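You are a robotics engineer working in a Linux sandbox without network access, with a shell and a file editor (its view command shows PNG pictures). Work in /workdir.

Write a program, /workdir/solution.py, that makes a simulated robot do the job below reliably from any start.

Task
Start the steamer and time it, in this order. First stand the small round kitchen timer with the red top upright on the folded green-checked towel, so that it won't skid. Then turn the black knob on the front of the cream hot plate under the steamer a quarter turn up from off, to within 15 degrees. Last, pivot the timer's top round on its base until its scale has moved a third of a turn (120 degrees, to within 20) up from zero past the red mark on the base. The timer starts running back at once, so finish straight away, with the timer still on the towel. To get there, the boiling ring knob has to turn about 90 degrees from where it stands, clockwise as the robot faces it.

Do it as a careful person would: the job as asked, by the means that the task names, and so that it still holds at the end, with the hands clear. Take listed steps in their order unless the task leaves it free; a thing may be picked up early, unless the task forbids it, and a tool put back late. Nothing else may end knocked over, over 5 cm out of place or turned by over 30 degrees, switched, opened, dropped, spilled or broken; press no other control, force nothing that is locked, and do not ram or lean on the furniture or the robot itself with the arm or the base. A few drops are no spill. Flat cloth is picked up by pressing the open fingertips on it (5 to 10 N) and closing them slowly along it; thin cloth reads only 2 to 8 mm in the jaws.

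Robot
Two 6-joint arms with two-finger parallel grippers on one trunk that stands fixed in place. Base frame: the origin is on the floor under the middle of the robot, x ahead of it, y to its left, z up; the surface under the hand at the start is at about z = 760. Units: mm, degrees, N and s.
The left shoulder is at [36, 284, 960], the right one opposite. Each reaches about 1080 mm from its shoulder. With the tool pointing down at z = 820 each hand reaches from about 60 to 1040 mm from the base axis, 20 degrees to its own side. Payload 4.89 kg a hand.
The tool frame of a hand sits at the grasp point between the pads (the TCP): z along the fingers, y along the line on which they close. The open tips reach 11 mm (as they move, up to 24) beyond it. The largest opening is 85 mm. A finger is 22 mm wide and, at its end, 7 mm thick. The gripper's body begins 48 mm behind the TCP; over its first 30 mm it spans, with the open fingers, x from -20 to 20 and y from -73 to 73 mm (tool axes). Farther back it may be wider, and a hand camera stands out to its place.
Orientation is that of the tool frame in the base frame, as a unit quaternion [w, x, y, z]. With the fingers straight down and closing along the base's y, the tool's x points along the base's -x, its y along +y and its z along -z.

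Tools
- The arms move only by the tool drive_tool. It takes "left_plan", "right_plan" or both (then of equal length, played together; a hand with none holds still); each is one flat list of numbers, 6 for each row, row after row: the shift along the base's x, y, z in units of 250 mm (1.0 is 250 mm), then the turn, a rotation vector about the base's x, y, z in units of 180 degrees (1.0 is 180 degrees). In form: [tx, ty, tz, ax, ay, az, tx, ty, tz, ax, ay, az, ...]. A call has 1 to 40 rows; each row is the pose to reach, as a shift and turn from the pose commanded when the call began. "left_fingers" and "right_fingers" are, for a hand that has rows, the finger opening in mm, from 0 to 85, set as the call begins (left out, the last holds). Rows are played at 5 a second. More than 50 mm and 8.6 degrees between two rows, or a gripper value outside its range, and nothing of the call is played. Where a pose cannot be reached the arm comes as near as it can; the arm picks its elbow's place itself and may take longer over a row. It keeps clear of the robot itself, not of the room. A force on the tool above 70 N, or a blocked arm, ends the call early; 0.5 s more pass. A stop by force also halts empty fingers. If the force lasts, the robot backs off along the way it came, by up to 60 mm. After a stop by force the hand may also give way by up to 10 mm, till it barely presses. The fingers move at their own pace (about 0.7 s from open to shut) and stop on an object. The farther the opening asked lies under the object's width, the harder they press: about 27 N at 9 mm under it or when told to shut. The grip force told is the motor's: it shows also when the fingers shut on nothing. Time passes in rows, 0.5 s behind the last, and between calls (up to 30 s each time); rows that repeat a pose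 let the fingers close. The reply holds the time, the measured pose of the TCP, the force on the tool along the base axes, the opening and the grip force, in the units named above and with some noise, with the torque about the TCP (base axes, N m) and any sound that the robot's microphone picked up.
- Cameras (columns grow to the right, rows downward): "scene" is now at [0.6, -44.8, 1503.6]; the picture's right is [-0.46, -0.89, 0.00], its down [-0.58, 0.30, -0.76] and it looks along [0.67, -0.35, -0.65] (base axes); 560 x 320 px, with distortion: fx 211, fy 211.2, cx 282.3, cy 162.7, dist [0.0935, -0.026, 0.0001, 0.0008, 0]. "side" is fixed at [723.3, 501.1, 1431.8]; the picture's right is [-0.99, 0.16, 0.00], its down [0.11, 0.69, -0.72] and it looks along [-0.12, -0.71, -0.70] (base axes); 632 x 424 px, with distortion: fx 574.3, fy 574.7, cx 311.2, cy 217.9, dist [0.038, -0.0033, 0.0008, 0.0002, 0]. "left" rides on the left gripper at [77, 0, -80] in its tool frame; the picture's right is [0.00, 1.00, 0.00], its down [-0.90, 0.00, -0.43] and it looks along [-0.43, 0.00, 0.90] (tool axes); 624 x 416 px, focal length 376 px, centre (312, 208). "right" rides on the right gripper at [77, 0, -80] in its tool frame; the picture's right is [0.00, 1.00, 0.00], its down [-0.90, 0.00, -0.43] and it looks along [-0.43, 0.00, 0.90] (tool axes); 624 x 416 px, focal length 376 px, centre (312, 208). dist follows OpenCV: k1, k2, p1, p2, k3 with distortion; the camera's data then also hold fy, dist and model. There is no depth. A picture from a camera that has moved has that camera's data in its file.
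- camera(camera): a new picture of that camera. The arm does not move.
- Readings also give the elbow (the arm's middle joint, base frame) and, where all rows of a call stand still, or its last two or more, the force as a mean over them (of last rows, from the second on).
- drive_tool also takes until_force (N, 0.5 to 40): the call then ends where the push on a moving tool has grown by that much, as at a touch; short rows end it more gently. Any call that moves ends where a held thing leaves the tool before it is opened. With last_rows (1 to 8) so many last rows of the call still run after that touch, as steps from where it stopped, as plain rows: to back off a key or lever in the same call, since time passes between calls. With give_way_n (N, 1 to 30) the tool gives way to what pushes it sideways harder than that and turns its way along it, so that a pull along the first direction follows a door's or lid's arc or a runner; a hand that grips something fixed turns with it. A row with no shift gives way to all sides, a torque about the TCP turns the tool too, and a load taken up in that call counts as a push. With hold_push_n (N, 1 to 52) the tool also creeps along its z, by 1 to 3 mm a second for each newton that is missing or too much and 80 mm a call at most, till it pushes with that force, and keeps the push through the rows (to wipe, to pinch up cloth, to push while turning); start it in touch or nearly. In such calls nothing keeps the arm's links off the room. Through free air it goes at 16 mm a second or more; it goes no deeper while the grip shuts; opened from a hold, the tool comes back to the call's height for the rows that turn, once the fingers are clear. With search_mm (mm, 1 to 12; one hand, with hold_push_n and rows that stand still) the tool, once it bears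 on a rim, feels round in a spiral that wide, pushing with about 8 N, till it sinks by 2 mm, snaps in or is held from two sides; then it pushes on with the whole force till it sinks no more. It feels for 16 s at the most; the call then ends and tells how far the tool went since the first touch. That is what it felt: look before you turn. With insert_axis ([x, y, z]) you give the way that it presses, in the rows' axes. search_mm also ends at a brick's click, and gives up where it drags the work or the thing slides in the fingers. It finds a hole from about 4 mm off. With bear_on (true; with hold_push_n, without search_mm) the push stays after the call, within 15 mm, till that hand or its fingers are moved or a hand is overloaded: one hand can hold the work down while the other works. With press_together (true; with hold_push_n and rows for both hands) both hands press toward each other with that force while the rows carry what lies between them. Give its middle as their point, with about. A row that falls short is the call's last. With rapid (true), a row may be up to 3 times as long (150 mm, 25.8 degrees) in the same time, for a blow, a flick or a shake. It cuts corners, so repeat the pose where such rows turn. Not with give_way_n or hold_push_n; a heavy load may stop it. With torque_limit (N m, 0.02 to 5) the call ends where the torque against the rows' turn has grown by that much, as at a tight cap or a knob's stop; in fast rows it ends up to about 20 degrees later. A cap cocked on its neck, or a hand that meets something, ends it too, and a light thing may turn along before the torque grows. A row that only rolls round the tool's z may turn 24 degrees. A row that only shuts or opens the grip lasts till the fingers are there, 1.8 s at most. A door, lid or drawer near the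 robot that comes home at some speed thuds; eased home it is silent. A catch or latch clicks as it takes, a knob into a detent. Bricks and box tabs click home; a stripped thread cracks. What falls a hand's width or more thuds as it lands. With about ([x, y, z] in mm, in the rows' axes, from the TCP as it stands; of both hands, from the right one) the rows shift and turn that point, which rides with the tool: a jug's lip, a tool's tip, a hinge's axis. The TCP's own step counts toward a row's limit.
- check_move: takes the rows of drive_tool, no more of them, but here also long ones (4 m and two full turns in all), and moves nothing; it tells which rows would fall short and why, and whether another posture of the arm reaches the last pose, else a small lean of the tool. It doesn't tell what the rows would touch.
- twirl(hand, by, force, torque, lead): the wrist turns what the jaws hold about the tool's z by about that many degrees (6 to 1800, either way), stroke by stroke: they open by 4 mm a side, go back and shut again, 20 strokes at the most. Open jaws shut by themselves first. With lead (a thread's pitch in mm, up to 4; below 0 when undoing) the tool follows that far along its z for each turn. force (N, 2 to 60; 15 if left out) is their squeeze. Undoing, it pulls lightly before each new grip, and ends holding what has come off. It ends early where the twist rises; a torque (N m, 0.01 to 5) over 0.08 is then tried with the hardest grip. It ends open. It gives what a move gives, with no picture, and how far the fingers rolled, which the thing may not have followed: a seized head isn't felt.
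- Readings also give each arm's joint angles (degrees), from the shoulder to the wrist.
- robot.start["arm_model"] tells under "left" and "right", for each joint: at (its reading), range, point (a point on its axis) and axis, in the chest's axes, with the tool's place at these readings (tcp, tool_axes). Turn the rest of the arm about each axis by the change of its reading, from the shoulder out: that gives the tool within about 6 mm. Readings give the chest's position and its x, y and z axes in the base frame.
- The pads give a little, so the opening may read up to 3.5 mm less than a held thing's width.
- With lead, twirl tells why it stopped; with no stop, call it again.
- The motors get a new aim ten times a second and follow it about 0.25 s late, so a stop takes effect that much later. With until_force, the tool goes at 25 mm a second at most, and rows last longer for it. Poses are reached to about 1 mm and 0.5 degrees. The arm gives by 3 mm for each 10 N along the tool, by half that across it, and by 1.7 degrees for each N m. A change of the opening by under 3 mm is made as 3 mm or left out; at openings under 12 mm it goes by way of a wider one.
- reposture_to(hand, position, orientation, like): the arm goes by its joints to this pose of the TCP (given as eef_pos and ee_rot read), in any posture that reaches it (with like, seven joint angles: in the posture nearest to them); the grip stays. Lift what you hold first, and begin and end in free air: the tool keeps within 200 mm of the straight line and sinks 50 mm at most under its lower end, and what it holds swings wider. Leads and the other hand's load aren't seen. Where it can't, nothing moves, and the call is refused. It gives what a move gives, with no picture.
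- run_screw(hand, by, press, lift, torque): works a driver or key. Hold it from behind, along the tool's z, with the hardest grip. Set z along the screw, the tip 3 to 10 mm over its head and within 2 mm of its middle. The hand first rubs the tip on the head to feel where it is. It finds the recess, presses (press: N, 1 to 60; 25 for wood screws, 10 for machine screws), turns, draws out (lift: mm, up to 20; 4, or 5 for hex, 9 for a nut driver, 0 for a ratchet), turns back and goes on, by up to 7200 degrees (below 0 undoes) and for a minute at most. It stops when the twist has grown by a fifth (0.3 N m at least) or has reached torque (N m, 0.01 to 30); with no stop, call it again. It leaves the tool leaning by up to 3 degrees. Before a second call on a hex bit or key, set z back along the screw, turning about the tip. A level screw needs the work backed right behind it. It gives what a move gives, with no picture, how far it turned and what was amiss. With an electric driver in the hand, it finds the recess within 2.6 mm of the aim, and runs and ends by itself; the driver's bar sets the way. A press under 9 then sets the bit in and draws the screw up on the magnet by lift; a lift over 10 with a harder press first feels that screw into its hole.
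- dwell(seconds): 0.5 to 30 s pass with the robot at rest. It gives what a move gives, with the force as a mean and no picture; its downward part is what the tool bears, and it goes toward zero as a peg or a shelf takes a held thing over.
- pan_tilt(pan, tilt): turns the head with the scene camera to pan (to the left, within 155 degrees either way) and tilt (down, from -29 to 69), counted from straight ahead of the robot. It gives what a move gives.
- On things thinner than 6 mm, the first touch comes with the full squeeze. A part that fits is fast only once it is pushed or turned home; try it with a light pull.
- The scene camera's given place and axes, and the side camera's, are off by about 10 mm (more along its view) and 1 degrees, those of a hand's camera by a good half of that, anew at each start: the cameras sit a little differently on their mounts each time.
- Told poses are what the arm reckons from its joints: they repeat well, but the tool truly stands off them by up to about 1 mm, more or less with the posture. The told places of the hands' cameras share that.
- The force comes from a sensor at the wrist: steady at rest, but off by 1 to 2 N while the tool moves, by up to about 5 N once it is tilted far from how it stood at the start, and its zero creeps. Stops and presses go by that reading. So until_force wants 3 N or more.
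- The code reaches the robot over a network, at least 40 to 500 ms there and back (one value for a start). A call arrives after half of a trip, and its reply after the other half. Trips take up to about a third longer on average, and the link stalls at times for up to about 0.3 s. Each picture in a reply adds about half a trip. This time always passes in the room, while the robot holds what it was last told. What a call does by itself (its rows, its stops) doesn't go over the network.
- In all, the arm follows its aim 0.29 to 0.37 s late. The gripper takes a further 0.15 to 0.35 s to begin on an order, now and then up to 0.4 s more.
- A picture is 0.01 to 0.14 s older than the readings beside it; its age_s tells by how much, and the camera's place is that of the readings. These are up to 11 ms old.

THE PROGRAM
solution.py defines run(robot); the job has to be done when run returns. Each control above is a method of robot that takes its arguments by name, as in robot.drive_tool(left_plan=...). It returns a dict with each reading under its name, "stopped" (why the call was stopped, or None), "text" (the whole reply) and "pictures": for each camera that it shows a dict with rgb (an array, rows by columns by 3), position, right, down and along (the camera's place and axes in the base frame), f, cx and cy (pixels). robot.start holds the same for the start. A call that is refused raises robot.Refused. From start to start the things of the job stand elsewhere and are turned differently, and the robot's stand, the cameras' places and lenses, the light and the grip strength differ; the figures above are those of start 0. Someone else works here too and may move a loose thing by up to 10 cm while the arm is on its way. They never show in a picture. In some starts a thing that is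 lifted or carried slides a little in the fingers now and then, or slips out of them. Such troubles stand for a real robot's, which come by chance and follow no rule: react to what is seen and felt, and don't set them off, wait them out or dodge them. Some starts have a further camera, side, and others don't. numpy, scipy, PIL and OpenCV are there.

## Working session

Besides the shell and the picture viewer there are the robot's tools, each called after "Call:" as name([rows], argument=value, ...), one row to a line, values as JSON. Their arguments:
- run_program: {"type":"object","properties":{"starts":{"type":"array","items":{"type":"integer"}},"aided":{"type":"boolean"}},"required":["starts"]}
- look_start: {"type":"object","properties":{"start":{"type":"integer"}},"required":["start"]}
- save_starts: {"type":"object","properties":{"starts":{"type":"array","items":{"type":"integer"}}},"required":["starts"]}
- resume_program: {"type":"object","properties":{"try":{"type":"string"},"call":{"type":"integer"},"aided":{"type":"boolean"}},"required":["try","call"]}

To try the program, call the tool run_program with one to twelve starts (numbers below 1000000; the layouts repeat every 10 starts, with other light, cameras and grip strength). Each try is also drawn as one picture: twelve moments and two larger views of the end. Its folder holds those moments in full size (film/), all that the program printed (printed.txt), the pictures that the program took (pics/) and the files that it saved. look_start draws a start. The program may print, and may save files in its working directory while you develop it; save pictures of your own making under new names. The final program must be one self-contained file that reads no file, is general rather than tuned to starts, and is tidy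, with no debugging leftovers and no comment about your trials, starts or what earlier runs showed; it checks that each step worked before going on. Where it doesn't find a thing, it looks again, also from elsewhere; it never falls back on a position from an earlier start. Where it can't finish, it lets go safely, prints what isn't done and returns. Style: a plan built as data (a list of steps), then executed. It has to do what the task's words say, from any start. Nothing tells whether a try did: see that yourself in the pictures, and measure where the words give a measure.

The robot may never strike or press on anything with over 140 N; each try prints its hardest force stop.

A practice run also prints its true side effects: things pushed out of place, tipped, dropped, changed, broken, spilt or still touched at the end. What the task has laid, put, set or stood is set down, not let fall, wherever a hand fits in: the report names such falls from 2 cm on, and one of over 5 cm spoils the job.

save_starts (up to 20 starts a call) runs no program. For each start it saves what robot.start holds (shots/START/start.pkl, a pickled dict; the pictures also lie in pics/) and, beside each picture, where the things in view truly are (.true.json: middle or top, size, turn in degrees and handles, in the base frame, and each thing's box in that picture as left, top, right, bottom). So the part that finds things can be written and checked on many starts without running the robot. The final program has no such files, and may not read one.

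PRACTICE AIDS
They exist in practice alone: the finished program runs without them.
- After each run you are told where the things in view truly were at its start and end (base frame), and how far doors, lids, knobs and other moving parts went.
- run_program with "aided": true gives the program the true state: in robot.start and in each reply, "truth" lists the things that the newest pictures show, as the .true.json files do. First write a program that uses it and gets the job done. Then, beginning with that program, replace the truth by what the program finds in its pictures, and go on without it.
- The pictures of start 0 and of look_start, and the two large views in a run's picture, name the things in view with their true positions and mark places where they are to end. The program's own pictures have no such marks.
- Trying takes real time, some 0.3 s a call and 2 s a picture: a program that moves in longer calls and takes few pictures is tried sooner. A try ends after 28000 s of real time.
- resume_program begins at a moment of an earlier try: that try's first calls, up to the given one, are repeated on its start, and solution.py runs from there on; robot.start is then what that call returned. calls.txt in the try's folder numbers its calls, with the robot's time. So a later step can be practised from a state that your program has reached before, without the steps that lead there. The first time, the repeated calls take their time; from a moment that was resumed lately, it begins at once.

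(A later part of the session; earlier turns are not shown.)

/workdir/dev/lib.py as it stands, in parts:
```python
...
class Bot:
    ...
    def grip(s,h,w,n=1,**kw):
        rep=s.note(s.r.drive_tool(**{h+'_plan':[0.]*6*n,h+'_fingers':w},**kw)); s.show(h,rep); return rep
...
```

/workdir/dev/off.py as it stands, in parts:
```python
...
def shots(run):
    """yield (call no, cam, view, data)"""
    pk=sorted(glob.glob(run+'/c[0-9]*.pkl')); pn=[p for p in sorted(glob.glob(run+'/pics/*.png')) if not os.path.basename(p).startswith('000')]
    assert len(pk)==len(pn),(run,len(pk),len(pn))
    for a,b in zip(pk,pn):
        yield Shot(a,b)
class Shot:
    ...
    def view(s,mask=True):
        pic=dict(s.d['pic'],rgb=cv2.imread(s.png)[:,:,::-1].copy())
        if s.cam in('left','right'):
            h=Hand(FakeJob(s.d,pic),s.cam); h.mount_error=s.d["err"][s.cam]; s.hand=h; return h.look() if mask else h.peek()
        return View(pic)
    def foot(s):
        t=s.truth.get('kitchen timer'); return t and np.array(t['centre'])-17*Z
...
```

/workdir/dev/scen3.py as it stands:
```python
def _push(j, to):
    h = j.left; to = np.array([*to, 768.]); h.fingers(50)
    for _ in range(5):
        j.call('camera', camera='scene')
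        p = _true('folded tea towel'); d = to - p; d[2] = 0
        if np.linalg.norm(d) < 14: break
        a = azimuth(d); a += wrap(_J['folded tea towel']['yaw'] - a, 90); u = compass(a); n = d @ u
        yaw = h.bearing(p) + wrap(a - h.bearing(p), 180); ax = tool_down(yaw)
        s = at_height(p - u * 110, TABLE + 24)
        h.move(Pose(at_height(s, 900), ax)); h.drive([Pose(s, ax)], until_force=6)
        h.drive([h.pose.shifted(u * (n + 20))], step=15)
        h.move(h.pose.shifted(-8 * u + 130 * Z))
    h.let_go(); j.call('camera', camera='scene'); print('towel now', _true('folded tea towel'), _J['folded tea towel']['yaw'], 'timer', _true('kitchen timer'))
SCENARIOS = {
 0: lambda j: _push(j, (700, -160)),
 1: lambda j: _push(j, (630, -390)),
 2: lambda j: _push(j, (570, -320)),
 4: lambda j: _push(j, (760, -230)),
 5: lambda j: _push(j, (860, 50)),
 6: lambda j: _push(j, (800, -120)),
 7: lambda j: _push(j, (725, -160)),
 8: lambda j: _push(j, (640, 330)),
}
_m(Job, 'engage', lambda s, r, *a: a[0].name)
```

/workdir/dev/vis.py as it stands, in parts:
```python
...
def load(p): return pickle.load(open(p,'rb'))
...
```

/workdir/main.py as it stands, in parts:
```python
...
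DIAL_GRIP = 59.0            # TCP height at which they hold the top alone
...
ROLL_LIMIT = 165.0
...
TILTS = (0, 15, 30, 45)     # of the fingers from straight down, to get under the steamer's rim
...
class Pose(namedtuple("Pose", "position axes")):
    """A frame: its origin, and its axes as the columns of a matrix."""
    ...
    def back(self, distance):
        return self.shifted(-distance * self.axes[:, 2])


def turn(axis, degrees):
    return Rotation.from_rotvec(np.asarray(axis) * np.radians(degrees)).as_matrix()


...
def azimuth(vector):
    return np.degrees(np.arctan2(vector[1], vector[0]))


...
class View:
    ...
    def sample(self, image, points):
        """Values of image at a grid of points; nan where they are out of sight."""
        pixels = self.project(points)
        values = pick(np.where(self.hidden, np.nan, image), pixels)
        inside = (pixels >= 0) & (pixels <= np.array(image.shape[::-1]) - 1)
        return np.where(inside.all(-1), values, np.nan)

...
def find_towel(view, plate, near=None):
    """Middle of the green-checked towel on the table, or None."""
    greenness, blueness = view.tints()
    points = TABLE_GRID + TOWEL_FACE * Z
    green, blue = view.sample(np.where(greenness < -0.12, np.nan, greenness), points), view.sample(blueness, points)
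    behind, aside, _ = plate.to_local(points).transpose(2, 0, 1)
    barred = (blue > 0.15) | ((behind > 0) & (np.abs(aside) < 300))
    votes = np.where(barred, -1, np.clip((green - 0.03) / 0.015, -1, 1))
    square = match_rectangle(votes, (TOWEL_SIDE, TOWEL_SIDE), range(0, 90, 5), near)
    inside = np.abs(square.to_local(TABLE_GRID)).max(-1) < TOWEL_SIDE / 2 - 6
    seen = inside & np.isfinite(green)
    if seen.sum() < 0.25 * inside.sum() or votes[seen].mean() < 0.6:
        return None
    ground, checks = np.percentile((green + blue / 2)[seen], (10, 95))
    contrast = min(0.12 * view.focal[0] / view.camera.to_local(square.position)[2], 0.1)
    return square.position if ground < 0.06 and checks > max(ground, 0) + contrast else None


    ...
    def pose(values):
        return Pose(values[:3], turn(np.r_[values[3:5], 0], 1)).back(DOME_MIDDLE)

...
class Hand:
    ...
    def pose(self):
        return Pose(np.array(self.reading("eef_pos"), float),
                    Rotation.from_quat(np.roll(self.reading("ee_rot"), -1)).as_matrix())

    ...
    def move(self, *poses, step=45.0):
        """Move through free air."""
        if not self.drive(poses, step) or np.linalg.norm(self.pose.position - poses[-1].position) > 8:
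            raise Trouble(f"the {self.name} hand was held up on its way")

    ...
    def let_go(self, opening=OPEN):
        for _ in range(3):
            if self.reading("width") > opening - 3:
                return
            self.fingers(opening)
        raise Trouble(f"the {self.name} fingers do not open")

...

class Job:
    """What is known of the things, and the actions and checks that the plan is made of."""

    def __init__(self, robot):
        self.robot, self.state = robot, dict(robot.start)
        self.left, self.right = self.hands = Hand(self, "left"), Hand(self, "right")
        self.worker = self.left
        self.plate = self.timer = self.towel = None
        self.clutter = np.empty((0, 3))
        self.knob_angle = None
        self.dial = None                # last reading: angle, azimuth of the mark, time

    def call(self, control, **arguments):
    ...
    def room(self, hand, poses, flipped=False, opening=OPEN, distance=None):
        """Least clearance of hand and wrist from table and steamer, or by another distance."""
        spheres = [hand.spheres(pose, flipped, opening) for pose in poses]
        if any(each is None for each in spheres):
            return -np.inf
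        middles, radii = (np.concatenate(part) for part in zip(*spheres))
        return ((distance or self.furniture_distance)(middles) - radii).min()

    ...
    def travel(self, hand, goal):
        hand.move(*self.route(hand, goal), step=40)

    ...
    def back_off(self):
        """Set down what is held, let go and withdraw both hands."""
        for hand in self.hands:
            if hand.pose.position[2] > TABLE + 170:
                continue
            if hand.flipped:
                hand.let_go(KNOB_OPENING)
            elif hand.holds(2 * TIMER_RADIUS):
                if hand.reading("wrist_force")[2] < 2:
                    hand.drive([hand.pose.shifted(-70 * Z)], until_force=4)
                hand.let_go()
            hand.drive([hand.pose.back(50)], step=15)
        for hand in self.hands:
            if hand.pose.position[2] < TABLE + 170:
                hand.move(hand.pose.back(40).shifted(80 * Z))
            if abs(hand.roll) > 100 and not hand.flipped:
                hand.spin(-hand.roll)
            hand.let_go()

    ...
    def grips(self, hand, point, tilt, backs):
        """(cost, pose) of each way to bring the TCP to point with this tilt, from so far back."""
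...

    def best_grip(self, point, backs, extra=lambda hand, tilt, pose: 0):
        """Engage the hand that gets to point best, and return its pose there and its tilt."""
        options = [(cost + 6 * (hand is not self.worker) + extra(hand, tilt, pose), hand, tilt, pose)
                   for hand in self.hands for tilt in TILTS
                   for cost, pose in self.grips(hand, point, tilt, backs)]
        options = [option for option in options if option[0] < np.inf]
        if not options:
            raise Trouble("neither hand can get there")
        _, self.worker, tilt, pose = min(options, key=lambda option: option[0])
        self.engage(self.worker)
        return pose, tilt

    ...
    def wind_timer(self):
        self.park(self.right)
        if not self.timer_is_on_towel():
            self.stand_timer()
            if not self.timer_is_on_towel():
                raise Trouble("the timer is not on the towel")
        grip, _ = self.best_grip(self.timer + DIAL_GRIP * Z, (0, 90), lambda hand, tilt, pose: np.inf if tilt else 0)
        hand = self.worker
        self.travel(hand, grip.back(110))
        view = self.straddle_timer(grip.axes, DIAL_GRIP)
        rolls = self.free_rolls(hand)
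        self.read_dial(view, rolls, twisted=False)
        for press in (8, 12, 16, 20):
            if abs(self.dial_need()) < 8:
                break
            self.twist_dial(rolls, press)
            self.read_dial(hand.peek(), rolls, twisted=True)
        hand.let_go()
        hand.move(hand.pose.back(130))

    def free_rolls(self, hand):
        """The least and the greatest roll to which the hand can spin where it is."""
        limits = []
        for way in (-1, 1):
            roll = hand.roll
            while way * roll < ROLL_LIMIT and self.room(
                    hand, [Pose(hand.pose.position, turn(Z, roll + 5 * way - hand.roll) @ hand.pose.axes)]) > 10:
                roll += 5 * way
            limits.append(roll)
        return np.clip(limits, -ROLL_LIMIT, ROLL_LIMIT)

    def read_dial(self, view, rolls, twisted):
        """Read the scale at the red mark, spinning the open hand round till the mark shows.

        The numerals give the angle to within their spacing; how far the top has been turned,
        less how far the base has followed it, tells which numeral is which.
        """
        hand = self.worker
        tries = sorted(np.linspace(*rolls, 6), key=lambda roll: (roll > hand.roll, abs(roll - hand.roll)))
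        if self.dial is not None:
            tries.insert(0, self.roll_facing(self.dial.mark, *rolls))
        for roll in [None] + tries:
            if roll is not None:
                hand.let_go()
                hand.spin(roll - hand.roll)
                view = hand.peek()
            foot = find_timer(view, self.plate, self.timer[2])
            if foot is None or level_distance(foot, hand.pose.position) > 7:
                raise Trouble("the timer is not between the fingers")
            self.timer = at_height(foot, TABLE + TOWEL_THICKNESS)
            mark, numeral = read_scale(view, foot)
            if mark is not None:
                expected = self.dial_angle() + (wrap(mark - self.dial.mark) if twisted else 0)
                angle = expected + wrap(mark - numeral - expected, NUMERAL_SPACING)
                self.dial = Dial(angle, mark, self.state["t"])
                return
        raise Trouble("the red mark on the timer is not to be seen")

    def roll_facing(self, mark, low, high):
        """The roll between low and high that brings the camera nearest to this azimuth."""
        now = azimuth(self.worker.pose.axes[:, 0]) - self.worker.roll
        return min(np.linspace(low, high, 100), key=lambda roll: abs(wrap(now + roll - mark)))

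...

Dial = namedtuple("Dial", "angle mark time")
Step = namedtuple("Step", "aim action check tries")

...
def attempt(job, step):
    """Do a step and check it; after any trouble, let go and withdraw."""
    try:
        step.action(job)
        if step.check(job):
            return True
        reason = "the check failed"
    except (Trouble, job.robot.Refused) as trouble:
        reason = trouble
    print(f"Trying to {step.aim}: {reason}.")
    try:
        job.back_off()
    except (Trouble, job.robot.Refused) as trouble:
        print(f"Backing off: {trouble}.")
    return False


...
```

Call:
run_program(starts=[160,161,162,164,165,166,167,168], aided=true)

```text
start 160: the program ran to its end; ended at 219 s after 109 calls; force stops 0; side effects: folded towel was pushed out of place; picture: runs/018_start160/film.png
truly, at the start (base frame, mm): kitchen timer middle [665.0, 81.0, 777.0], turned 26.0 degrees; folded tea towel middle [607.0, -107.0, 768.0], turned -96.0 degrees; boiling ring knob middle [870.0, -160.0, 805.0], turned to 0.0 degrees (shut 0.0, open 165.0); dial middle [665.0, 81.0, 808.0], turned to 0.0 degrees (shut 0.0, open 355.0); teaspoon middle [785.0, 215.0, 767.0], turned 7.0 degrees; cheese bowl middle [785.0, 348.0, 794.0], turned -50.0 degrees; dish cloth middle [794.0, -429.0, 774.0], its own corners [[708.0, -464.0, 761.0], [808.0, -326.0, 762.0], [894.0, -397.0, 761.0], [718.0, -528.0, 762.0]], 33% lying open
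truly, at the end (base frame, mm): kitchen timer middle [668.0, -161.0, 794.0], turned 9.0 degrees; folded tea towel middle [703.0, -160.0, 768.0], turned -96.0 degrees; boiling ring knob middle [870.0, -160.0, 805.0], turned to 88.8 degrees (shut 0.0, open 165.0); dial middle [668.0, -161.0, 824.0], turned to 118.7 degrees (shut 0.0, open 355.0); dish cloth middle [794.0, -429.0, 774.0], its own corners [[708.0, -464.0, 761.0], [808.0, -326.0, 762.0], [894.0, -397.0, 761.0], [718.0, -528.0, 762.0]], 33% lying open; steamer pot middle [1060.0, -160.0, 961.0], turned -90.0 degrees; lower steamer tray middle [1060.0, -160.0, 1090.0], turned -90.0 degrees; boiling ring middle [1060.0, -160.0, 809.0], turned -90.0 degrees; teaspoon middle [785.0, 215.0, 767.0], turned 7.0 degrees
truly, parts that move: boiling ring knob turns from 0 (shut) to 165 (open) degrees: 0 at the start, 0 to 88.8 on the way, 88.8 at the end; dial turns from 0 (shut) to 355 (open) degrees: 0 at the start, 0 to 127 on the way, 118.7 at the end
towel now [ 703. -160.  768.] -96.0 timer [665.  81. 777.]
The timer stands on the towel and runs, and the hot plate is on.

start 161: the program crashed; ended at 18 s after 8 calls; force stops 0; side effects: folded towel was pushed out of place; picture: runs/018_start161/film.png
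truly, at the start (base frame, mm): kitchen timer middle [793.0, 84.0, 777.0], turned 118.0 degrees; folded tea towel middle [619.0, -186.0, 768.0], turned -156.0 degrees; boiling ring knob middle [920.0, -160.0, 805.0], turned to 0.0 degrees (shut 0.0, open 165.0); dial middle [793.0, 84.0, 808.0], turned to 0.0 degrees (shut 0.0, open 355.0); dish cloth middle [844.0, -429.0, 774.0], its own corners [[758.0, -463.0, 761.0], [858.0, -326.0, 762.0], [944.0, -396.0, 761.0], [769.0, -528.0, 762.0]], 33% lying open; cheese bowl middle [835.0, 348.0, 794.0], turned -50.0 degrees; teaspoon middle [835.0, 215.0, 767.0], turned 7.0 degrees
truly, at the end (base frame, mm): kitchen timer middle [793.0, 84.0, 777.0], turned 118.0 degrees; folded tea towel middle [697.0, -363.0, 768.0], turned -156.0 degrees; boiling ring knob middle [920.0, -160.0, 805.0], turned to 0.0 degrees (shut 0.0, open 165.0); dial middle [793.0, 84.0, 808.0], turned to 0.0 degrees (shut 0.0, open 355.0); dish cloth middle [845.0, -433.0, 774.0], its own corners [[738.0, -468.0, 761.0], [860.0, -324.0, 762.0], [945.0, -396.0, 761.0], [770.0, -531.0, 762.0]], 33% lying open
truly, parts that move: boiling ring knob turns from 0 (shut) to 165 (open) degrees: 0 at the start, 0 to 0 on the way, 0 at the end; dial turns from 0 (shut) to 355 (open) degrees: 0 at the start, 0 to 0 on the way, 0 at the end
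Traceback (most recent call last):
  File "solution.py", line 1273, in run
    SCENARIOS[key](job)
    ~~~~~~~~~~~~~~^^^^^
  File "solution.py", line 1292, in <lambda>
    1: lambda j: _push(j, (630, -390)),
                 ~~~~~^^^^^^^^^^^^^^^^
  File "solution.py", line 1288, in _push
    h.move(h.pose.shifted(-8 * u + 130 * Z))
    ~~~~~~^^^^^^^^^^^^^^^^^^^^^^^^^^^^^^^^^^
  File "solution.py", line 563, in move
    raise Trouble(f"the {self.name} hand was held up on its way")
<run_path>.Trouble: the left hand was held up on its way

start 162: the program crashed; ended at 21 s after 10 calls; force stops 0; side effects: folded towel was pushed out of place; picture: runs/018_start162/film.png
truly, at the start (base frame, mm): kitchen timer middle [606.0, 111.0, 777.0], turned -83.0 degrees; folded tea towel middle [563.0, -151.0, 768.0], turned 124.0 degrees; boiling ring knob middle [870.0, -160.0, 805.0], turned to 0.0 degrees (shut 0.0, open 165.0); dial middle [606.0, 111.0, 808.0], turned to 0.0 degrees (shut 0.0, open 355.0); dish cloth middle [794.0, -429.0, 774.0], its own corners [[708.0, -464.0, 761.0], [808.0, -326.0, 762.0], [894.0, -397.0, 761.0], [718.0, -528.0, 762.0]], 33% lying open; cheese bowl middle [785.0, 348.0, 794.0], turned -50.0 degrees; teaspoon middle [785.0, 215.0, 767.0], turned 7.0 degrees
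truly, at the end (base frame, mm): kitchen timer middle [606.0, 111.0, 777.0], turned -83.0 degrees; folded tea towel middle [644.0, -270.0, 768.0], turned 124.0 degrees; boiling ring knob middle [870.0, -160.0, 805.0], turned to 0.0 degrees (shut 0.0, open 165.0); dial middle [606.0, 111.0, 808.0], turned to 0.0 degrees (shut 0.0, open 355.0); dish cloth middle [794.0, -429.0, 774.0], its own corners [[708.0, -464.0, 761.0], [808.0, -326.0, 762.0], [894.0, -397.0, 761.0], [718.0, -528.0, 762.0]], 33% lying open; steamer pot middle [1060.0, -160.0, 961.0], turned -90.0 degrees; boiling ring middle [1060.0, -160.0, 809.0], turned -90.0 degrees; lower steamer tray middle [1060.0, -160.0, 1090.0], turned -90.0 degrees
truly, parts that move: boiling ring knob turns from 0 (shut) to 165 (open) degrees: 0 at the start, 0 to 0 on the way, 0 at the end; dial turns from 0 (shut) to 355 (open) degrees: 0 at the start, 0 to 0 on the way, 0 at the end
Traceback (most recent call last):
  File "solution.py", line 1273, in run
    SCENARIOS[key](job)
    ~~~~~~~~~~~~~~^^^^^
  File "solution.py", line 1293, in <lambda>
    2: lambda j: _push(j, (570, -320)),
                 ~~~~~^^^^^^^^^^^^^^^^
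  File "solution.py", line 1286, in _push
    h.move(Pose(at_height(s, 900), ax)); h.drive([Pose(s, ax)], until_force=6)
    ~~~~~~^^^^^^^^^^^^^^^^^^^^^^^^^^^^^
  File "solution.py", line 563, in move
    raise Trouble(f"the {self.name} hand was held up on its way")
<run_path>.Trouble: the left hand was held up on its way

start 164: the program ran to its end; ended at 345 s after 164 calls; force stops 0; side effects: folded towel was pushed out of place; picture: runs/018_start164/film.png
truly, at the start (base frame, mm): kitchen timer middle [614.0, 247.0, 777.0], turned -103.0 degrees; folded tea towel middle [598.0, -47.0, 768.0], turned -1.0 degrees; boiling ring knob middle [920.0, -160.0, 805.0], turned to 0.0 degrees (shut 0.0, open 165.0); dial middle [614.0, 247.0, 808.0], turned to 0.0 degrees (shut 0.0, open 355.0); cheese bowl middle [835.0, 348.0, 794.0], turned -50.0 degrees; teaspoon middle [835.0, 215.0, 767.0], turned 7.0 degrees; fully topped muffin tin middle [1002.0, 448.0, 776.0], turned 127.0 degrees; part-topped muffin tin middle [890.0, 598.0, 776.0], turned 127.0 degrees
truly, at the end (base frame, mm): kitchen timer middle [733.0, -260.0, 794.0], turned -140.0 degrees; folded tea towel middle [760.0, -234.0, 768.0], turned -1.0 degrees; boiling ring knob middle [920.0, -160.0, 805.0], turned to 88.6 degrees (shut 0.0, open 165.0); dial middle [733.0, -260.0, 824.0], turned to 123.3 degrees (shut 0.0, open 355.0); dish cloth middle [844.0, -429.0, 774.0], its own corners [[758.0, -464.0, 761.0], [858.0, -326.0, 762.0], [944.0, -397.0, 761.0], [768.0, -528.0, 762.0]], 33% lying open; steamer pot middle [1110.0, -160.0, 961.0], turned -90.0 degrees; lower steamer tray middle [1110.0, -160.0, 1090.0], turned -90.0 degrees; boiling ring middle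 [1110.0, -160.0, 809.0], turned -90.0 degrees
truly, parts that move: boiling ring knob turns from 0 (shut) to 165 (open) degrees: 0 at the start, 0 to 88.6 on the way, 88.6 at the end; dial turns from 0 (shut) to 355 (open) degrees: 0 at the start, 0 to 126.9 on the way, 123.3 at the end
towel now [ 760. -235.  768.] -1.0 timer [614. 247. 777.]
Trying to stand the timer upright on the towel: the timer slipped out of the fingers.
Trying to stand the timer upright on the towel: the timer slipped out of the fingers.
The timer stands on the towel and runs, and the hot plate is on.

start 165: the program ran to its end; ended at 181 s after 106 calls; force stops 0; side effects: folded towel was pushed out of place; picture: runs/018_start165/film.png
truly, at the start (base frame, mm): kitchen timer middle [979.0, 148.0, 777.0], turned 180.0 degrees; folded tea towel middle [668.0, 60.0, 768.0], turned 69.0 degrees; boiling ring knob middle [970.0, -160.0, 805.0], turned to 0.0 degrees (shut 0.0, open 165.0); dial middle [979.0, 148.0, 808.0], turned to 0.0 degrees (shut 0.0, open 355.0); cheese bowl middle [885.0, 348.0, 794.0], turned -50.0 degrees; teaspoon middle [885.0, 215.0, 767.0], turned 7.0 degrees; dish cloth middle [894.0, -430.0, 774.0], its own corners [[808.0, -464.0, 761.0], [908.0, -326.0, 762.0], [994.0, -397.0, 761.0], [818.0, -528.0, 762.0]], 33% lying open
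truly, at the end (base frame, mm): kitchen timer middle [863.0, 48.0, 794.0], turned 174.0 degrees; folded tea towel middle [862.0, 49.0, 768.0], turned 69.0 degrees; boiling ring knob middle [970.0, -160.0, 805.0], turned to 89.4 degrees (shut 0.0, open 165.0); dial middle [863.0, 48.0, 824.0], turned to 0.1 degrees (shut 0.0, open 355.0); teaspoon middle [885.0, 215.0, 767.0], turned 7.0 degrees; cheese bowl middle [885.0, 348.0, 794.0], turned -50.0 degrees; dish cloth middle [894.0, -430.0, 774.0], its own corners [[808.0, -464.0, 761.0], [908.0, -326.0, 762.0], [994.0, -397.0, 761.0], [818.0, -528.0, 762.0]], 33% lying open; lower steamer tray middle [1160.0, -160.0, 1090.0], turned -90.0 degrees; steamer pot middle [1160.0, -160.0, 961.0], turned -90.0 degrees; boiling ring middle [1160.0, -160.0, 809.0], turned -90.0 degrees
truly, parts that move: boiling ring knob turns from 0 (shut) to 165 (open) degrees: 0 at the start, 0 to 89.4 on the way, 89.4 at the end; dial turns from 0 (shut) to 355 (open) degrees: 0 at the start, 0 to 0.2 on the way, 0.1 at the end
towel now [862.  49. 768.] 69.0 timer [979. 148. 777.]
Trying to stand the timer upright on the towel: the timer slipped out of the fingers.
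Trying to wind the timer a third of a turn: the left hand has no free way.
Trying to wind the timer a third of a turn: the left hand has no free way.
Trying to wind the timer a third of a turn: the left hand has no free way.
Trying to wind the timer a third of a turn: the left hand has no free way.
Not done: wind the timer a third of a turn.

start 166: the program ran to its end; ended at 207 s after 119 calls; force stops 0; side effects: folded towel was pushed out of place; picture: runs/018_start166/film.png
truly, at the start (base frame, mm): kitchen timer middle [701.0, 159.0, 777.0], turned 45.0 degrees; folded tea towel middle [651.0, -56.0, 768.0], turned 13.0 degrees; boiling ring knob middle [970.0, -160.0, 805.0], turned to 0.0 degrees (shut 0.0, open 165.0); dial middle [701.0, 159.0, 808.0], turned to 0.0 degrees (shut 0.0, open 355.0); dish cloth middle [894.0, -430.0, 774.0], its own corners [[808.0, -464.0, 761.0], [908.0, -326.0, 762.0], [994.0, -397.0, 761.0], [818.0, -528.0, 762.0]], 33% lying open; cheese bowl middle [885.0, 348.0, 794.0], turned -50.0 degrees; teaspoon middle [885.0, 215.0, 767.0], turned 7.0 degrees
truly, at the end (base frame, mm): kitchen timer middle [797.0, -94.0, 794.0], turned 40.0 degrees; folded tea towel middle [799.0, -113.0, 768.0], turned 14.0 degrees; boiling ring knob middle [970.0, -160.0, 805.0], turned to 89.4 degrees (shut 0.0, open 165.0); dial middle [797.0, -94.0, 824.0], turned to 122.7 degrees (shut 0.0, open 355.0); steamer pot middle [1160.0, -160.0, 961.0], turned -90.0 degrees; lower steamer tray middle [1160.0, -160.0, 1090.0], turned -90.0 degrees; teaspoon middle [885.0, 215.0, 767.0], turned 7.0 degrees; dish cloth middle [894.0, -430.0, 774.0], its own corners [[808.0, -464.0, 761.0], [908.0, -326.0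, 762.0], [994.0, -397.0, 761.0], [818.0, -528.0, 762.0]], 33% lying open; boiling ring middle [1160.0, -160.0, 809.0], turned -90.0 degrees; steamer lid middle [1160.0, -160.0, 1224.0], turned -90.0 degrees
truly, parts that move: boiling ring knob turns from 0 (shut) to 165 (open) degrees: 0 at the start, 0 to 89.4 on the way, 89.4 at the end; dial turns from 0 (shut) to 355 (open) degrees: 0 at the start, 0 to 127.6 on the way, 122.7 at the end
towel now [ 804. -123.  768.] 13.0 timer [701. 159. 777.]
The timer stands on the towel and runs, and the hot plate is on.

start 167: the program crashed; ended at 29 s after 13 calls; force stops 0; side effects: folded towel was pushed out of place; picture: runs/018_start167/film.png
truly, at the start (base frame, mm): kitchen timer middle [799.0, 120.0, 777.0], turned 68.0 degrees; folded tea towel middle [676.0, -74.0, 768.0], turned 54.0 degrees; boiling ring knob middle [870.0, -160.0, 805.0], turned to 0.0 degrees (shut 0.0, open 165.0); dial middle [799.0, 120.0, 808.0], turned to 0.0 degrees (shut 0.0, open 355.0); cheese bowl middle [785.0, 348.0, 794.0], turned -50.0 degrees; teaspoon middle [785.0, 215.0, 767.0], turned 7.0 degrees; dish cloth middle [794.0, -429.0, 774.0], its own corners [[708.0, -463.0, 761.0], [808.0, -326.0, 762.0], [894.0, -396.0, 761.0], [719.0, -528.0, 762.0]], 33% lying open
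truly, at the end (base frame, mm): kitchen timer middle [799.0, 120.0, 777.0], turned 68.0 degrees; folded tea towel middle [750.0, -130.0, 768.0], turned 54.0 degrees; boiling ring knob middle [870.0, -160.0, 805.0], turned to 0.0 degrees (shut 0.0, open 165.0); dial middle [799.0, 120.0, 808.0], turned to 0.0 degrees (shut 0.0, open 355.0); lower steamer tray middle [1076.0, -160.0, 1090.0], turned -94.0 degrees; steamer pot middle [1076.0, -160.0, 961.0], turned -94.0 degrees; boiling ring middle [1060.0, -160.0, 809.0], turned -90.0 degrees; steamer lid middle [1076.0, -160.0, 1224.0], turned -94.0 degrees; teaspoon middle [785.0, 215.0, 767.0], turned 7.0 degrees; dish cloth middle [794.0, -429.0, 774.0], its own corners [[708.0, -463.0, 761.0], [808.0, -326.0, 762.0], [894.0, -396.0, 761.0], [719.0, -528.0, 762.0]], 33% lying open
truly, parts that move: boiling ring knob turns from 0 (shut) to 165 (open) degrees: 0 at the start, 0 to 0 on the way, 0 at the end; dial turns from 0 (shut) to 355 (open) degrees: 0 at the start, 0 to 0 on the way, 0 at the end
Traceback (most recent call last):
  File "solution.py", line 1273, in run
    SCENARIOS[key](job)
    ~~~~~~~~~~~~~~^^^^^
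  File "solution.py", line 1297, in <lambda>
    7: lambda j: _push(j, (725, -160)),
                 ~~~~~^^^^^^^^^^^^^^^^
  File "solution.py", line 1288, in _push
    h.move(h.pose.shifted(-8 * u + 130 * Z))
    ~~~~~~^^^^^^^^^^^^^^^^^^^^^^^^^^^^^^^^^^
  File "solution.py", line 563, in move
    raise Trouble(f"the {self.name} hand was held up on its way")
<run_path>.Trouble: the left hand was held up on its way

start 168: the program ran to its end; ended at 749 s after 300 calls; force stops 0; side effects: folded towel on the floor; folded towel was pushed out of place; folded towel was dropped, not set down; picture: runs/018_start168/film.png
truly, at the start (base frame, mm): kitchen timer middle [817.0, -65.0, 777.0], turned -68.0 degrees; folded tea towel middle [645.0, -126.0, 768.0], turned 120.0 degrees; boiling ring knob middle [920.0, -160.0, 805.0], turned to 0.0 degrees (shut 0.0, open 165.0); dial middle [817.0, -65.0, 808.0], turned to 0.0 degrees (shut 0.0, open 355.0); cheese bowl middle [835.0, 348.0, 794.0], turned -50.0 degrees; teaspoon middle [835.0, 215.0, 767.0], turned 7.0 degrees; dish cloth middle [844.0, -429.0, 774.0], its own corners [[758.0, -463.0, 761.0], [858.0, -326.0, 762.0], [944.0, -396.0, 761.0], [769.0, -528.0, 762.0]], 33% lying open; fully topped muffin tin middle [1002.0, 448.0, 776.0], turned 127.0 degrees; part-topped muffin tin middle [890.0, 598.0, 776.0], turned 127.0 degrees
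truly, at the end (base frame, mm): kitchen timer middle [817.0, -65.0, 777.0], turned -68.0 degrees; folded tea towel middle [534.0, 286.0, 16.0], turned 64.0 degrees; boiling ring knob middle [920.0, -160.0, 805.0], turned to 0.0 degrees (shut 0.0, open 165.0); dial middle [817.0, -65.0, 808.0], turned to 0.0 degrees (shut 0.0, open 355.0); dish cloth middle [844.0, -429.0, 774.0], its own corners [[758.0, -463.0, 761.0], [858.0, -326.0, 762.0], [944.0, -396.0, 761.0], [769.0, -528.0, 762.0]], 33% lying open; lower steamer tray middle [1110.0, -160.0, 1090.0], turned -90.0 degrees; steamer pot middle [1110.0, -160.0, 961.0], turned -90.0 degrees; boiling ring middle [1110.0, -160.0, 809.0], turned -90.0 degrees; steamer lid middle [1110.0, -160.0, 1224.0], turned -90.0 degrees
truly, parts that move: boiling ring knob turns from 0 (shut) to 165 (open) degrees: 0 at the start, 0 to 0 on the way, 0 at the end; dial turns from 0 (shut) to 355 (open) degrees: 0 at the start, 0 to 0 on the way, 0 at the end; anthurium leaf turns from -25 (shut) to 35 (open) degrees: 0.1 at the start, 0.1 to 0.1 on the way, 0.1 at the end
towel now [534. 286.  16.] 64.0 timer [817. -65. 777.]
Trying to stand the timer upright on the towel: the towel is nowhere to be seen.
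Trying to stand the timer upright on the towel: the towel is nowhere to be seen.
Trying to stand the timer upright on the towel: the towel is nowhere to be seen.
Trying to stand the timer upright on the towel: the towel is nowhere to be seen.
Trying to stand the timer upright on the towel: the towel is nowhere to be seen.
Trying to stand the timer upright on the towel: the towel is nowhere to be seen.
Trying to stand the timer upright on the towel: the towel is nowhere to be seen.
Not done: stand the timer upright on the towel; turn the knob a quarter turn up from off; wind the timer a third of a turn.
```

```bash
cd /workdir && tail -14 runs/018_start165/trace.txt | cut -c1-150; grep "best_grip\|STOP.*left the\|tipped\|twist_knob" runs/018_start164/trace.txt | cut -c1-130; cat > t.py <<'E'
import sys; sys.path.insert(0,'/workdir/dev')
from off import *
import pickle
st=pickle.load(open('shots/5/start.pkl','rb'))
s=list(shots('runs/018_start165'))[-1]
class R: start=dict(st,**s.state)
j=Job(R); j.plate=s.plate; j.timer=s.foot(); h=j.left
print(h.pose.position,h.pose.axes[:,2],h.roll)
for c,p in j.grips(h,j.timer+59*Z,0,(0,90)): print(round(c,1),azimuth(-p.axes[:,0]).round(),[round(j.room(h,[p.back(b)])) for b in (0,50,90,110,130)])
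E
python t.py
```

```text
[102 176s] engage left
[102 176s] best_grip ('left', 0, -16)
[102 176s] engage left
[102 176s] best_grip ('left', 15, -16)
[104 178s] find_timer left [862.2  47.6 777.5] err [-0.8 -0.4  0.5] tilt 0
[104 178s] find_towel left [862.  52. 760.] err [0. 3. 0.]
[104 178s] engage left
[104 178s] best_grip ('left', 0, -16)
[104 178s] engage left
[104 178s] best_grip ('left', 15, -16)
[106 180s] find_timer left [862.2  47.8 777.5] err [-0.8 -0.2  0.5] tilt 0
[106 180s] find_towel left [862.  52. 760.] err [0. 3. 0.]
[106 180s] engage left
[106 180s] best_grip ('left', 0, -16)
[27 62s] best_grip ('left', 15, -36)
[32 76s] best_grip ('left', 0, -4)
[34 79s] best_grip ('left', 15, -4)
[46 109s] best_grip ('left', 15, -35)
[48 113s] best_grip ('left', 0, -4)
[54 126s] best_grip ('left', 0, -4)
[56 130s] best_grip ('left', 15, -4)
[77 174s] best_grip ('left', 15, -35)
[79 177s] best_grip ('left', 0, -18)
[85 189s] best_grip ('left', 0, -18)
[89 209s] best_grip ('right', 0, 30)
[124 258s] best_grip ('right', 0, 2)
[139 294s] twist_knob ((-20, 18), np.float64(0.0))
[146 312s] best_grip ('right', 0, 2)
[148 316s] best_grip ('right', 0, 2)
[812.6  62.2 990.7] [ 0.2 -0.1 -1. ] 0.0Traceback (most recent call last):
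  File "/workdir/t.py", line 9, in <module>
    for c,p in j.grips(h,j.timer+59*Z,0,(0,90)): print(round(c,1),azimuth(-p.axes[:,0]).round(),[round(j.room(h,[p.back(b)])) for b in (0,50,90,110,130)])
                                                                                                 ~~~~~^^^^^^^^^^^^^^^^^^^^^^^
OverflowError: cannot convert float infinity to integer
```

```bash
cd /workdir && python - <<'E'
s=open('main.py').read()
def rep(a,b):
    global s
    assert s.count(a)==1,(s.count(a),a); s=s.replace(a,b)
rep('''        grip, _ = self.best_grip(self.timer + DIAL_GRIP * Z, (0, 90), lambda hand, tilt, pose: np.inf if tilt else 0)
        hand = self.worker
        self.travel(hand, grip.back(110))
''','''        grip, _ = self.best_grip(self.timer + DIAL_GRIP * Z, (0, 90), tilts=[0])
        hand = self.worker
        self.travel(hand, grip.back(90))
''')
rep('''        hand.let_go()
        hand.move(hand.pose.back(130))
''','''        hand.let_go()
        hand.move(hand.pose.back(130 if self.room(hand, [hand.pose.back(130)]) > 5 else 85))
''')
rep('''    def best_grip(self, point, backs, extra=lambda hand, tilt, pose: 0):''','''    def best_grip(self, point, backs, extra=lambda hand, tilt, pose: 0, tilts=TILTS):''')
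rep('''for hand in self.hands for tilt in TILTS
                   for cost, pose''','''for hand in self.hands for tilt in tilts
                   for cost, pose''')
rep('''    except (Trouble, job.robot.Refused) as trouble:
        reason = trouble''','''    except (Trouble, ValueError, job.robot.Refused) as trouble:
        reason = trouble''')
rep('''Dial = namedtuple("Dial", "angle mark time")
Step = namedtuple''','''# ---------------------------------------------------------------- the plan

Step = namedtuple''')
rep('''class Job:
    """What is known''','''Dial = namedtuple("Dial", "angle mark time")    # scale reading, azimuth of the red mark, when read


class Job:
    """What is known''')
rep('''        self.dial = None                # last reading: angle, azimuth of the mark, time
''','''        self.dial = None
''')
open('main.py','w').write(s)
E
python -m pyflakes main.py 2>/dev/null; awk 'length>110{print FILENAME":"FNR": "length}' main.py; sed -i 's/^ 1: .*//; s/^ 2: .*//; s/^ 7: .*//; s/^ 8: .*/ 8: lambda j: _push(j, (700, -290)),\n 3: lambda j: _push(j, (720, -140)),\n 9: lambda j: _push(j, (680, -110)),/' dev/scen3.py; cat main.py dev/trace.py dev/prologue.py dev/scen3.py > solution.py; tail -14 dev/scen3.py
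```

```text
main.py:309: 116
main.py:1085: 113
    h.let_go(); j.call('camera', camera='scene'); print('towel now', _true('folded tea towel'), _J['folded tea towel']['yaw'], 'timer', _true('kitchen timer'))
SCENARIOS = {
 0: lambda j: _push(j, (700, -160)),


 4: lambda j: _push(j, (760, -230)),
 5: lambda j: _push(j, (860, 50)),
 6: lambda j: _push(j, (800, -120)),

 8: lambda j: _push(j, (700, -290)),
 3: lambda j: _push(j, (720, -140)),
 9: lambda j: _push(j, (680, -110)),
}
_m(Job, 'engage', lambda s, r, *a: a[0].name)
```

Call:
run_program(starts=[173,175,179], aided=true)

```text
start 173: the program ran to its end; ended at 179 s after 96 calls; force stops 0; side effects: folded towel was pushed out of place; picture: runs/019_start173/film.png
truly, at the start (base frame, mm): kitchen timer middle [709.0, 191.0, 777.0], turned -81.0 degrees; folded tea towel middle [617.0, 33.0, 768.0], turned 121.0 degrees; boiling ring knob middle [920.0, -160.0, 805.0], turned to 0.0 degrees (shut 0.0, open 165.0); dial middle [709.0, 191.0, 808.0], turned to 0.0 degrees (shut 0.0, open 355.0); cheese bowl middle [835.0, 348.0, 794.0], turned -50.0 degrees; dish cloth middle [844.0, -429.0, 774.0], its own corners [[758.0, -464.0, 761.0], [858.0, -326.0, 762.0], [944.0, -397.0, 761.0], [768.0, -528.0, 762.0]], 33% lying open; teaspoon middle [835.0, 215.0, 767.0], turned 7.0 degrees
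truly, at the end (base frame, mm): kitchen timer middle [719.0, -119.0, 794.0], turned -104.0 degrees; folded tea towel middle [721.0, -139.0, 768.0], turned 121.0 degrees; boiling ring knob middle [920.0, -160.0, 805.0], turned to 90.4 degrees (shut 0.0, open 165.0); dial middle [719.0, -119.0, 824.0], turned to 123.1 degrees (shut 0.0, open 355.0); dish cloth middle [844.0, -429.0, 774.0], its own corners [[758.0, -464.0, 761.0], [858.0, -326.0, 762.0], [944.0, -397.0, 761.0], [768.0, -528.0, 762.0]], 33% lying open; steamer pot middle [1110.0, -160.0, 961.0], turned -90.0 degrees; lower steamer tray middle [1110.0, -160.0, 1090.0], turned -90.0 degrees; teaspoon middle [835.0, 215.0, 767.0], turned 7.0 degrees; boiling ring middle [1110.0, -160.0, 809.0], turned -90.0 degrees
truly, parts that move: boiling ring knob turns from 0 (shut) to 165 (open) degrees: 0 at the start, 0 to 90.5 on the way, 90.4 at the end; dial turns from 0 (shut) to 355 (open) degrees: 0 at the start, 0 to 126.4 on the way, 123.1 at the end
towel now [ 721. -139.  768.] 121.0 timer [709. 191. 777.]
The timer stands on the towel and runs, and the hot plate is on.

start 175: the program ran to its end; ended at 183 s after 97 calls; force stops 0; side effects: folded towel was pushed out of place; picture: runs/019_start175/film.png
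truly, at the start (base frame, mm): kitchen timer middle [979.0, 148.0, 777.0], turned 180.0 degrees; folded tea towel middle [668.0, 60.0, 768.0], turned 69.0 degrees; boiling ring knob middle [970.0, -160.0, 805.0], turned to 0.0 degrees (shut 0.0, open 165.0); dial middle [979.0, 148.0, 808.0], turned to 0.0 degrees (shut 0.0, open 355.0); cheese bowl middle [885.0, 348.0, 794.0], turned -50.0 degrees; teaspoon middle [885.0, 215.0, 767.0], turned 7.0 degrees
truly, at the end (base frame, mm): kitchen timer middle [865.0, 51.0, 794.0], turned 173.0 degrees; folded tea towel middle [863.0, 48.0, 768.0], turned 69.0 degrees; boiling ring knob middle [970.0, -160.0, 805.0], turned to 90.1 degrees (shut 0.0, open 165.0); dial middle [865.0, 51.0, 824.0], turned to 123.9 degrees (shut 0.0, open 355.0); teaspoon middle [885.0, 215.0, 767.0], turned 7.0 degrees; cheese bowl middle [885.0, 348.0, 794.0], turned -50.0 degrees; steamer pot middle [1160.0, -160.0, 961.0], turned -90.0 degrees; boiling ring middle [1160.0, -160.0, 809.0], turned -90.0 degrees; lower steamer tray middle [1160.0, -160.0, 1090.0], turned -90.0 degrees; dish cloth middle [894.0, -430.0, 774.0], its own corners [[808.0, -464.0, 761.0], [908.0, -326.0, 762.0], [994.0, -397.0, 761.0], [818.0, -528.0, 762.0]], 33% lying open
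truly, parts that move: boiling ring knob turns from 0 (shut) to 165 (open) degrees: 0 at the start, 0 to 90.3 on the way, 90.1 at the end; dial turns from 0 (shut) to 355 (open) degrees: 0 at the start, 0 to 127 on the way, 123.9 at the end
towel now [863.  48. 768.] 69.0 timer [979. 148. 777.]
The timer stands on the towel and runs, and the hot plate is on.

start 179: the program ran to its end; ended at 197 s after 105 calls; force stops 0; side effects: folded towel was pushed out of place; picture: runs/019_start179/film.png
truly, at the start (base frame, mm): kitchen timer middle [625.0, 199.0, 777.0], turned 129.0 degrees; folded tea towel middle [579.0, -50.0, 768.0], turned 103.0 degrees; boiling ring knob middle [870.0, -160.0, 805.0], turned to 0.0 degrees (shut 0.0, open 165.0); dial middle [625.0, 199.0, 808.0], turned to 0.0 degrees (shut 0.0, open 355.0); dish cloth middle [794.0, -429.0, 774.0], its own corners [[708.0, -464.0, 761.0], [808.0, -326.0, 762.0], [894.0, -397.0, 761.0], [718.0, -528.0, 762.0]], 33% lying open; cheese bowl middle [785.0, 348.0, 794.0], turned -50.0 degrees; teaspoon middle [785.0, 215.0, 767.0], turned 7.0 degrees; lower steamer tray middle [1060.0, -160.0, 1090.0], turned -90.0 degrees; steamer pot middle [1060.0, -160.0, 961.0], turned -90.0 degrees; steamer lid middle [1060.0, -160.0, 1224.0], turned -90.0 degrees
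truly, at the end (base frame, mm): kitchen timer middle [684.0, -108.0, 794.0], turned 106.0 degrees; folded tea towel middle [682.0, -109.0, 768.0], turned 103.0 degrees; boiling ring knob middle [870.0, -160.0, 805.0], turned to 90.5 degrees (shut 0.0, open 165.0); dial middle [684.0, -108.0, 824.0], turned to 122.6 degrees (shut 0.0, open 355.0); dish cloth middle [794.0, -429.0, 774.0], its own corners [[708.0, -464.0, 761.0], [808.0, -326.0, 762.0], [894.0, -397.0, 761.0], [718.0, -528.0, 762.0]], 33% lying open; steamer pot middle [1060.0, -160.0, 961.0], turned -90.0 degrees; lower steamer tray middle [1060.0, -160.0, 1090.0], turned -90.0 degrees; teaspoon middle [785.0, 215.0, 767.0], turned 7.0 degrees; boiling ring middle [1060.0, -160.0, 809.0], turned -90.0 degrees; steamer lid middle [1060.0, -160.0, 1224.0], turned -90.0 degrees
truly, parts that move: boiling ring knob turns from 0 (shut) to 165 (open) degrees: 0 at the start, 0 to 90.5 on the way, 90.5 at the end; dial turns from 0 (shut) to 355 (open) degrees: 0 at the start, 0 to 126 on the way, 122.6 at the end
towel now [ 682. -109.  768.] 103.0 timer [625. 199. 777.]
The timer stands on the towel and runs, and the hot plate is on.
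```

```bash
cd /workdir && python - <<'E'
s=open('main.py').read()
def rep(a,b):
    global s
    assert s.count(a)==1,(s.count(a),a); s=s.replace(a,b)
rep('''    green, blue = view.sample(np.where(greenness < -0.12, np.nan, greenness), points), view.sample(blueness, points)
''','''    green = view.sample(np.where(greenness < -0.12, np.nan, greenness), points)
    blue = view.sample(blueness, points)
''')
rep('''        tries = sorted(np.linspace(*rolls, 6), key=lambda roll: (roll > hand.roll, abs(roll - hand.roll)))
        if self.dial is not None:
            tries.insert(0, self.roll_facing(self.dial.mark, *rolls))
        for roll in [None] + tries:''','''        stops = sorted(np.linspace(*rolls, 6), key=lambda roll: (roll > hand.roll, abs(roll - hand.roll)))
        if self.dial is not None:
            stops.insert(0, self.roll_facing(self.dial.mark, *rolls))
        for roll in [None] + stops:''')
open('main.py','w').write(s)
E
awk 'length>110{print FILENAME":"FNR": "$0}' main.py; grep -n -i "truth\|trial\b.*#\|open(\|start [0-9]\|debug" main.py; cp main.py solution.py; python -c "import solution"; wc -l solution.py
```

```text
main.py:1086:                     hand, [Pose(hand.pose.position, turn(Z, roll + 5 * way - hand.roll) @ hand.pose.axes)]) > 10:
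1195 solution.py
```

```bash
cd /workdir && python - <<'E'
s=open('main.py').read()
a=s.index('        limits = []\n'); b=s.index('        return np.clip(limits')
s=s[:a]+'''        def free(roll):
            pose = Pose(hand.pose.position, turn(Z, roll - hand.roll) @ hand.pose.axes)
            return self.room(hand, [pose]) > 10

        limits = []
        for way in (-1, 1):
            roll = hand.roll
            while way * roll < ROLL_LIMIT and free(roll + 5 * way):
                roll += 5 * way
            limits.append(roll)
'''+s[b:]
open('main.py','w').write(s)
E
cp main.py solution.py; python -c "import solution"
```

```text
(no output)
```

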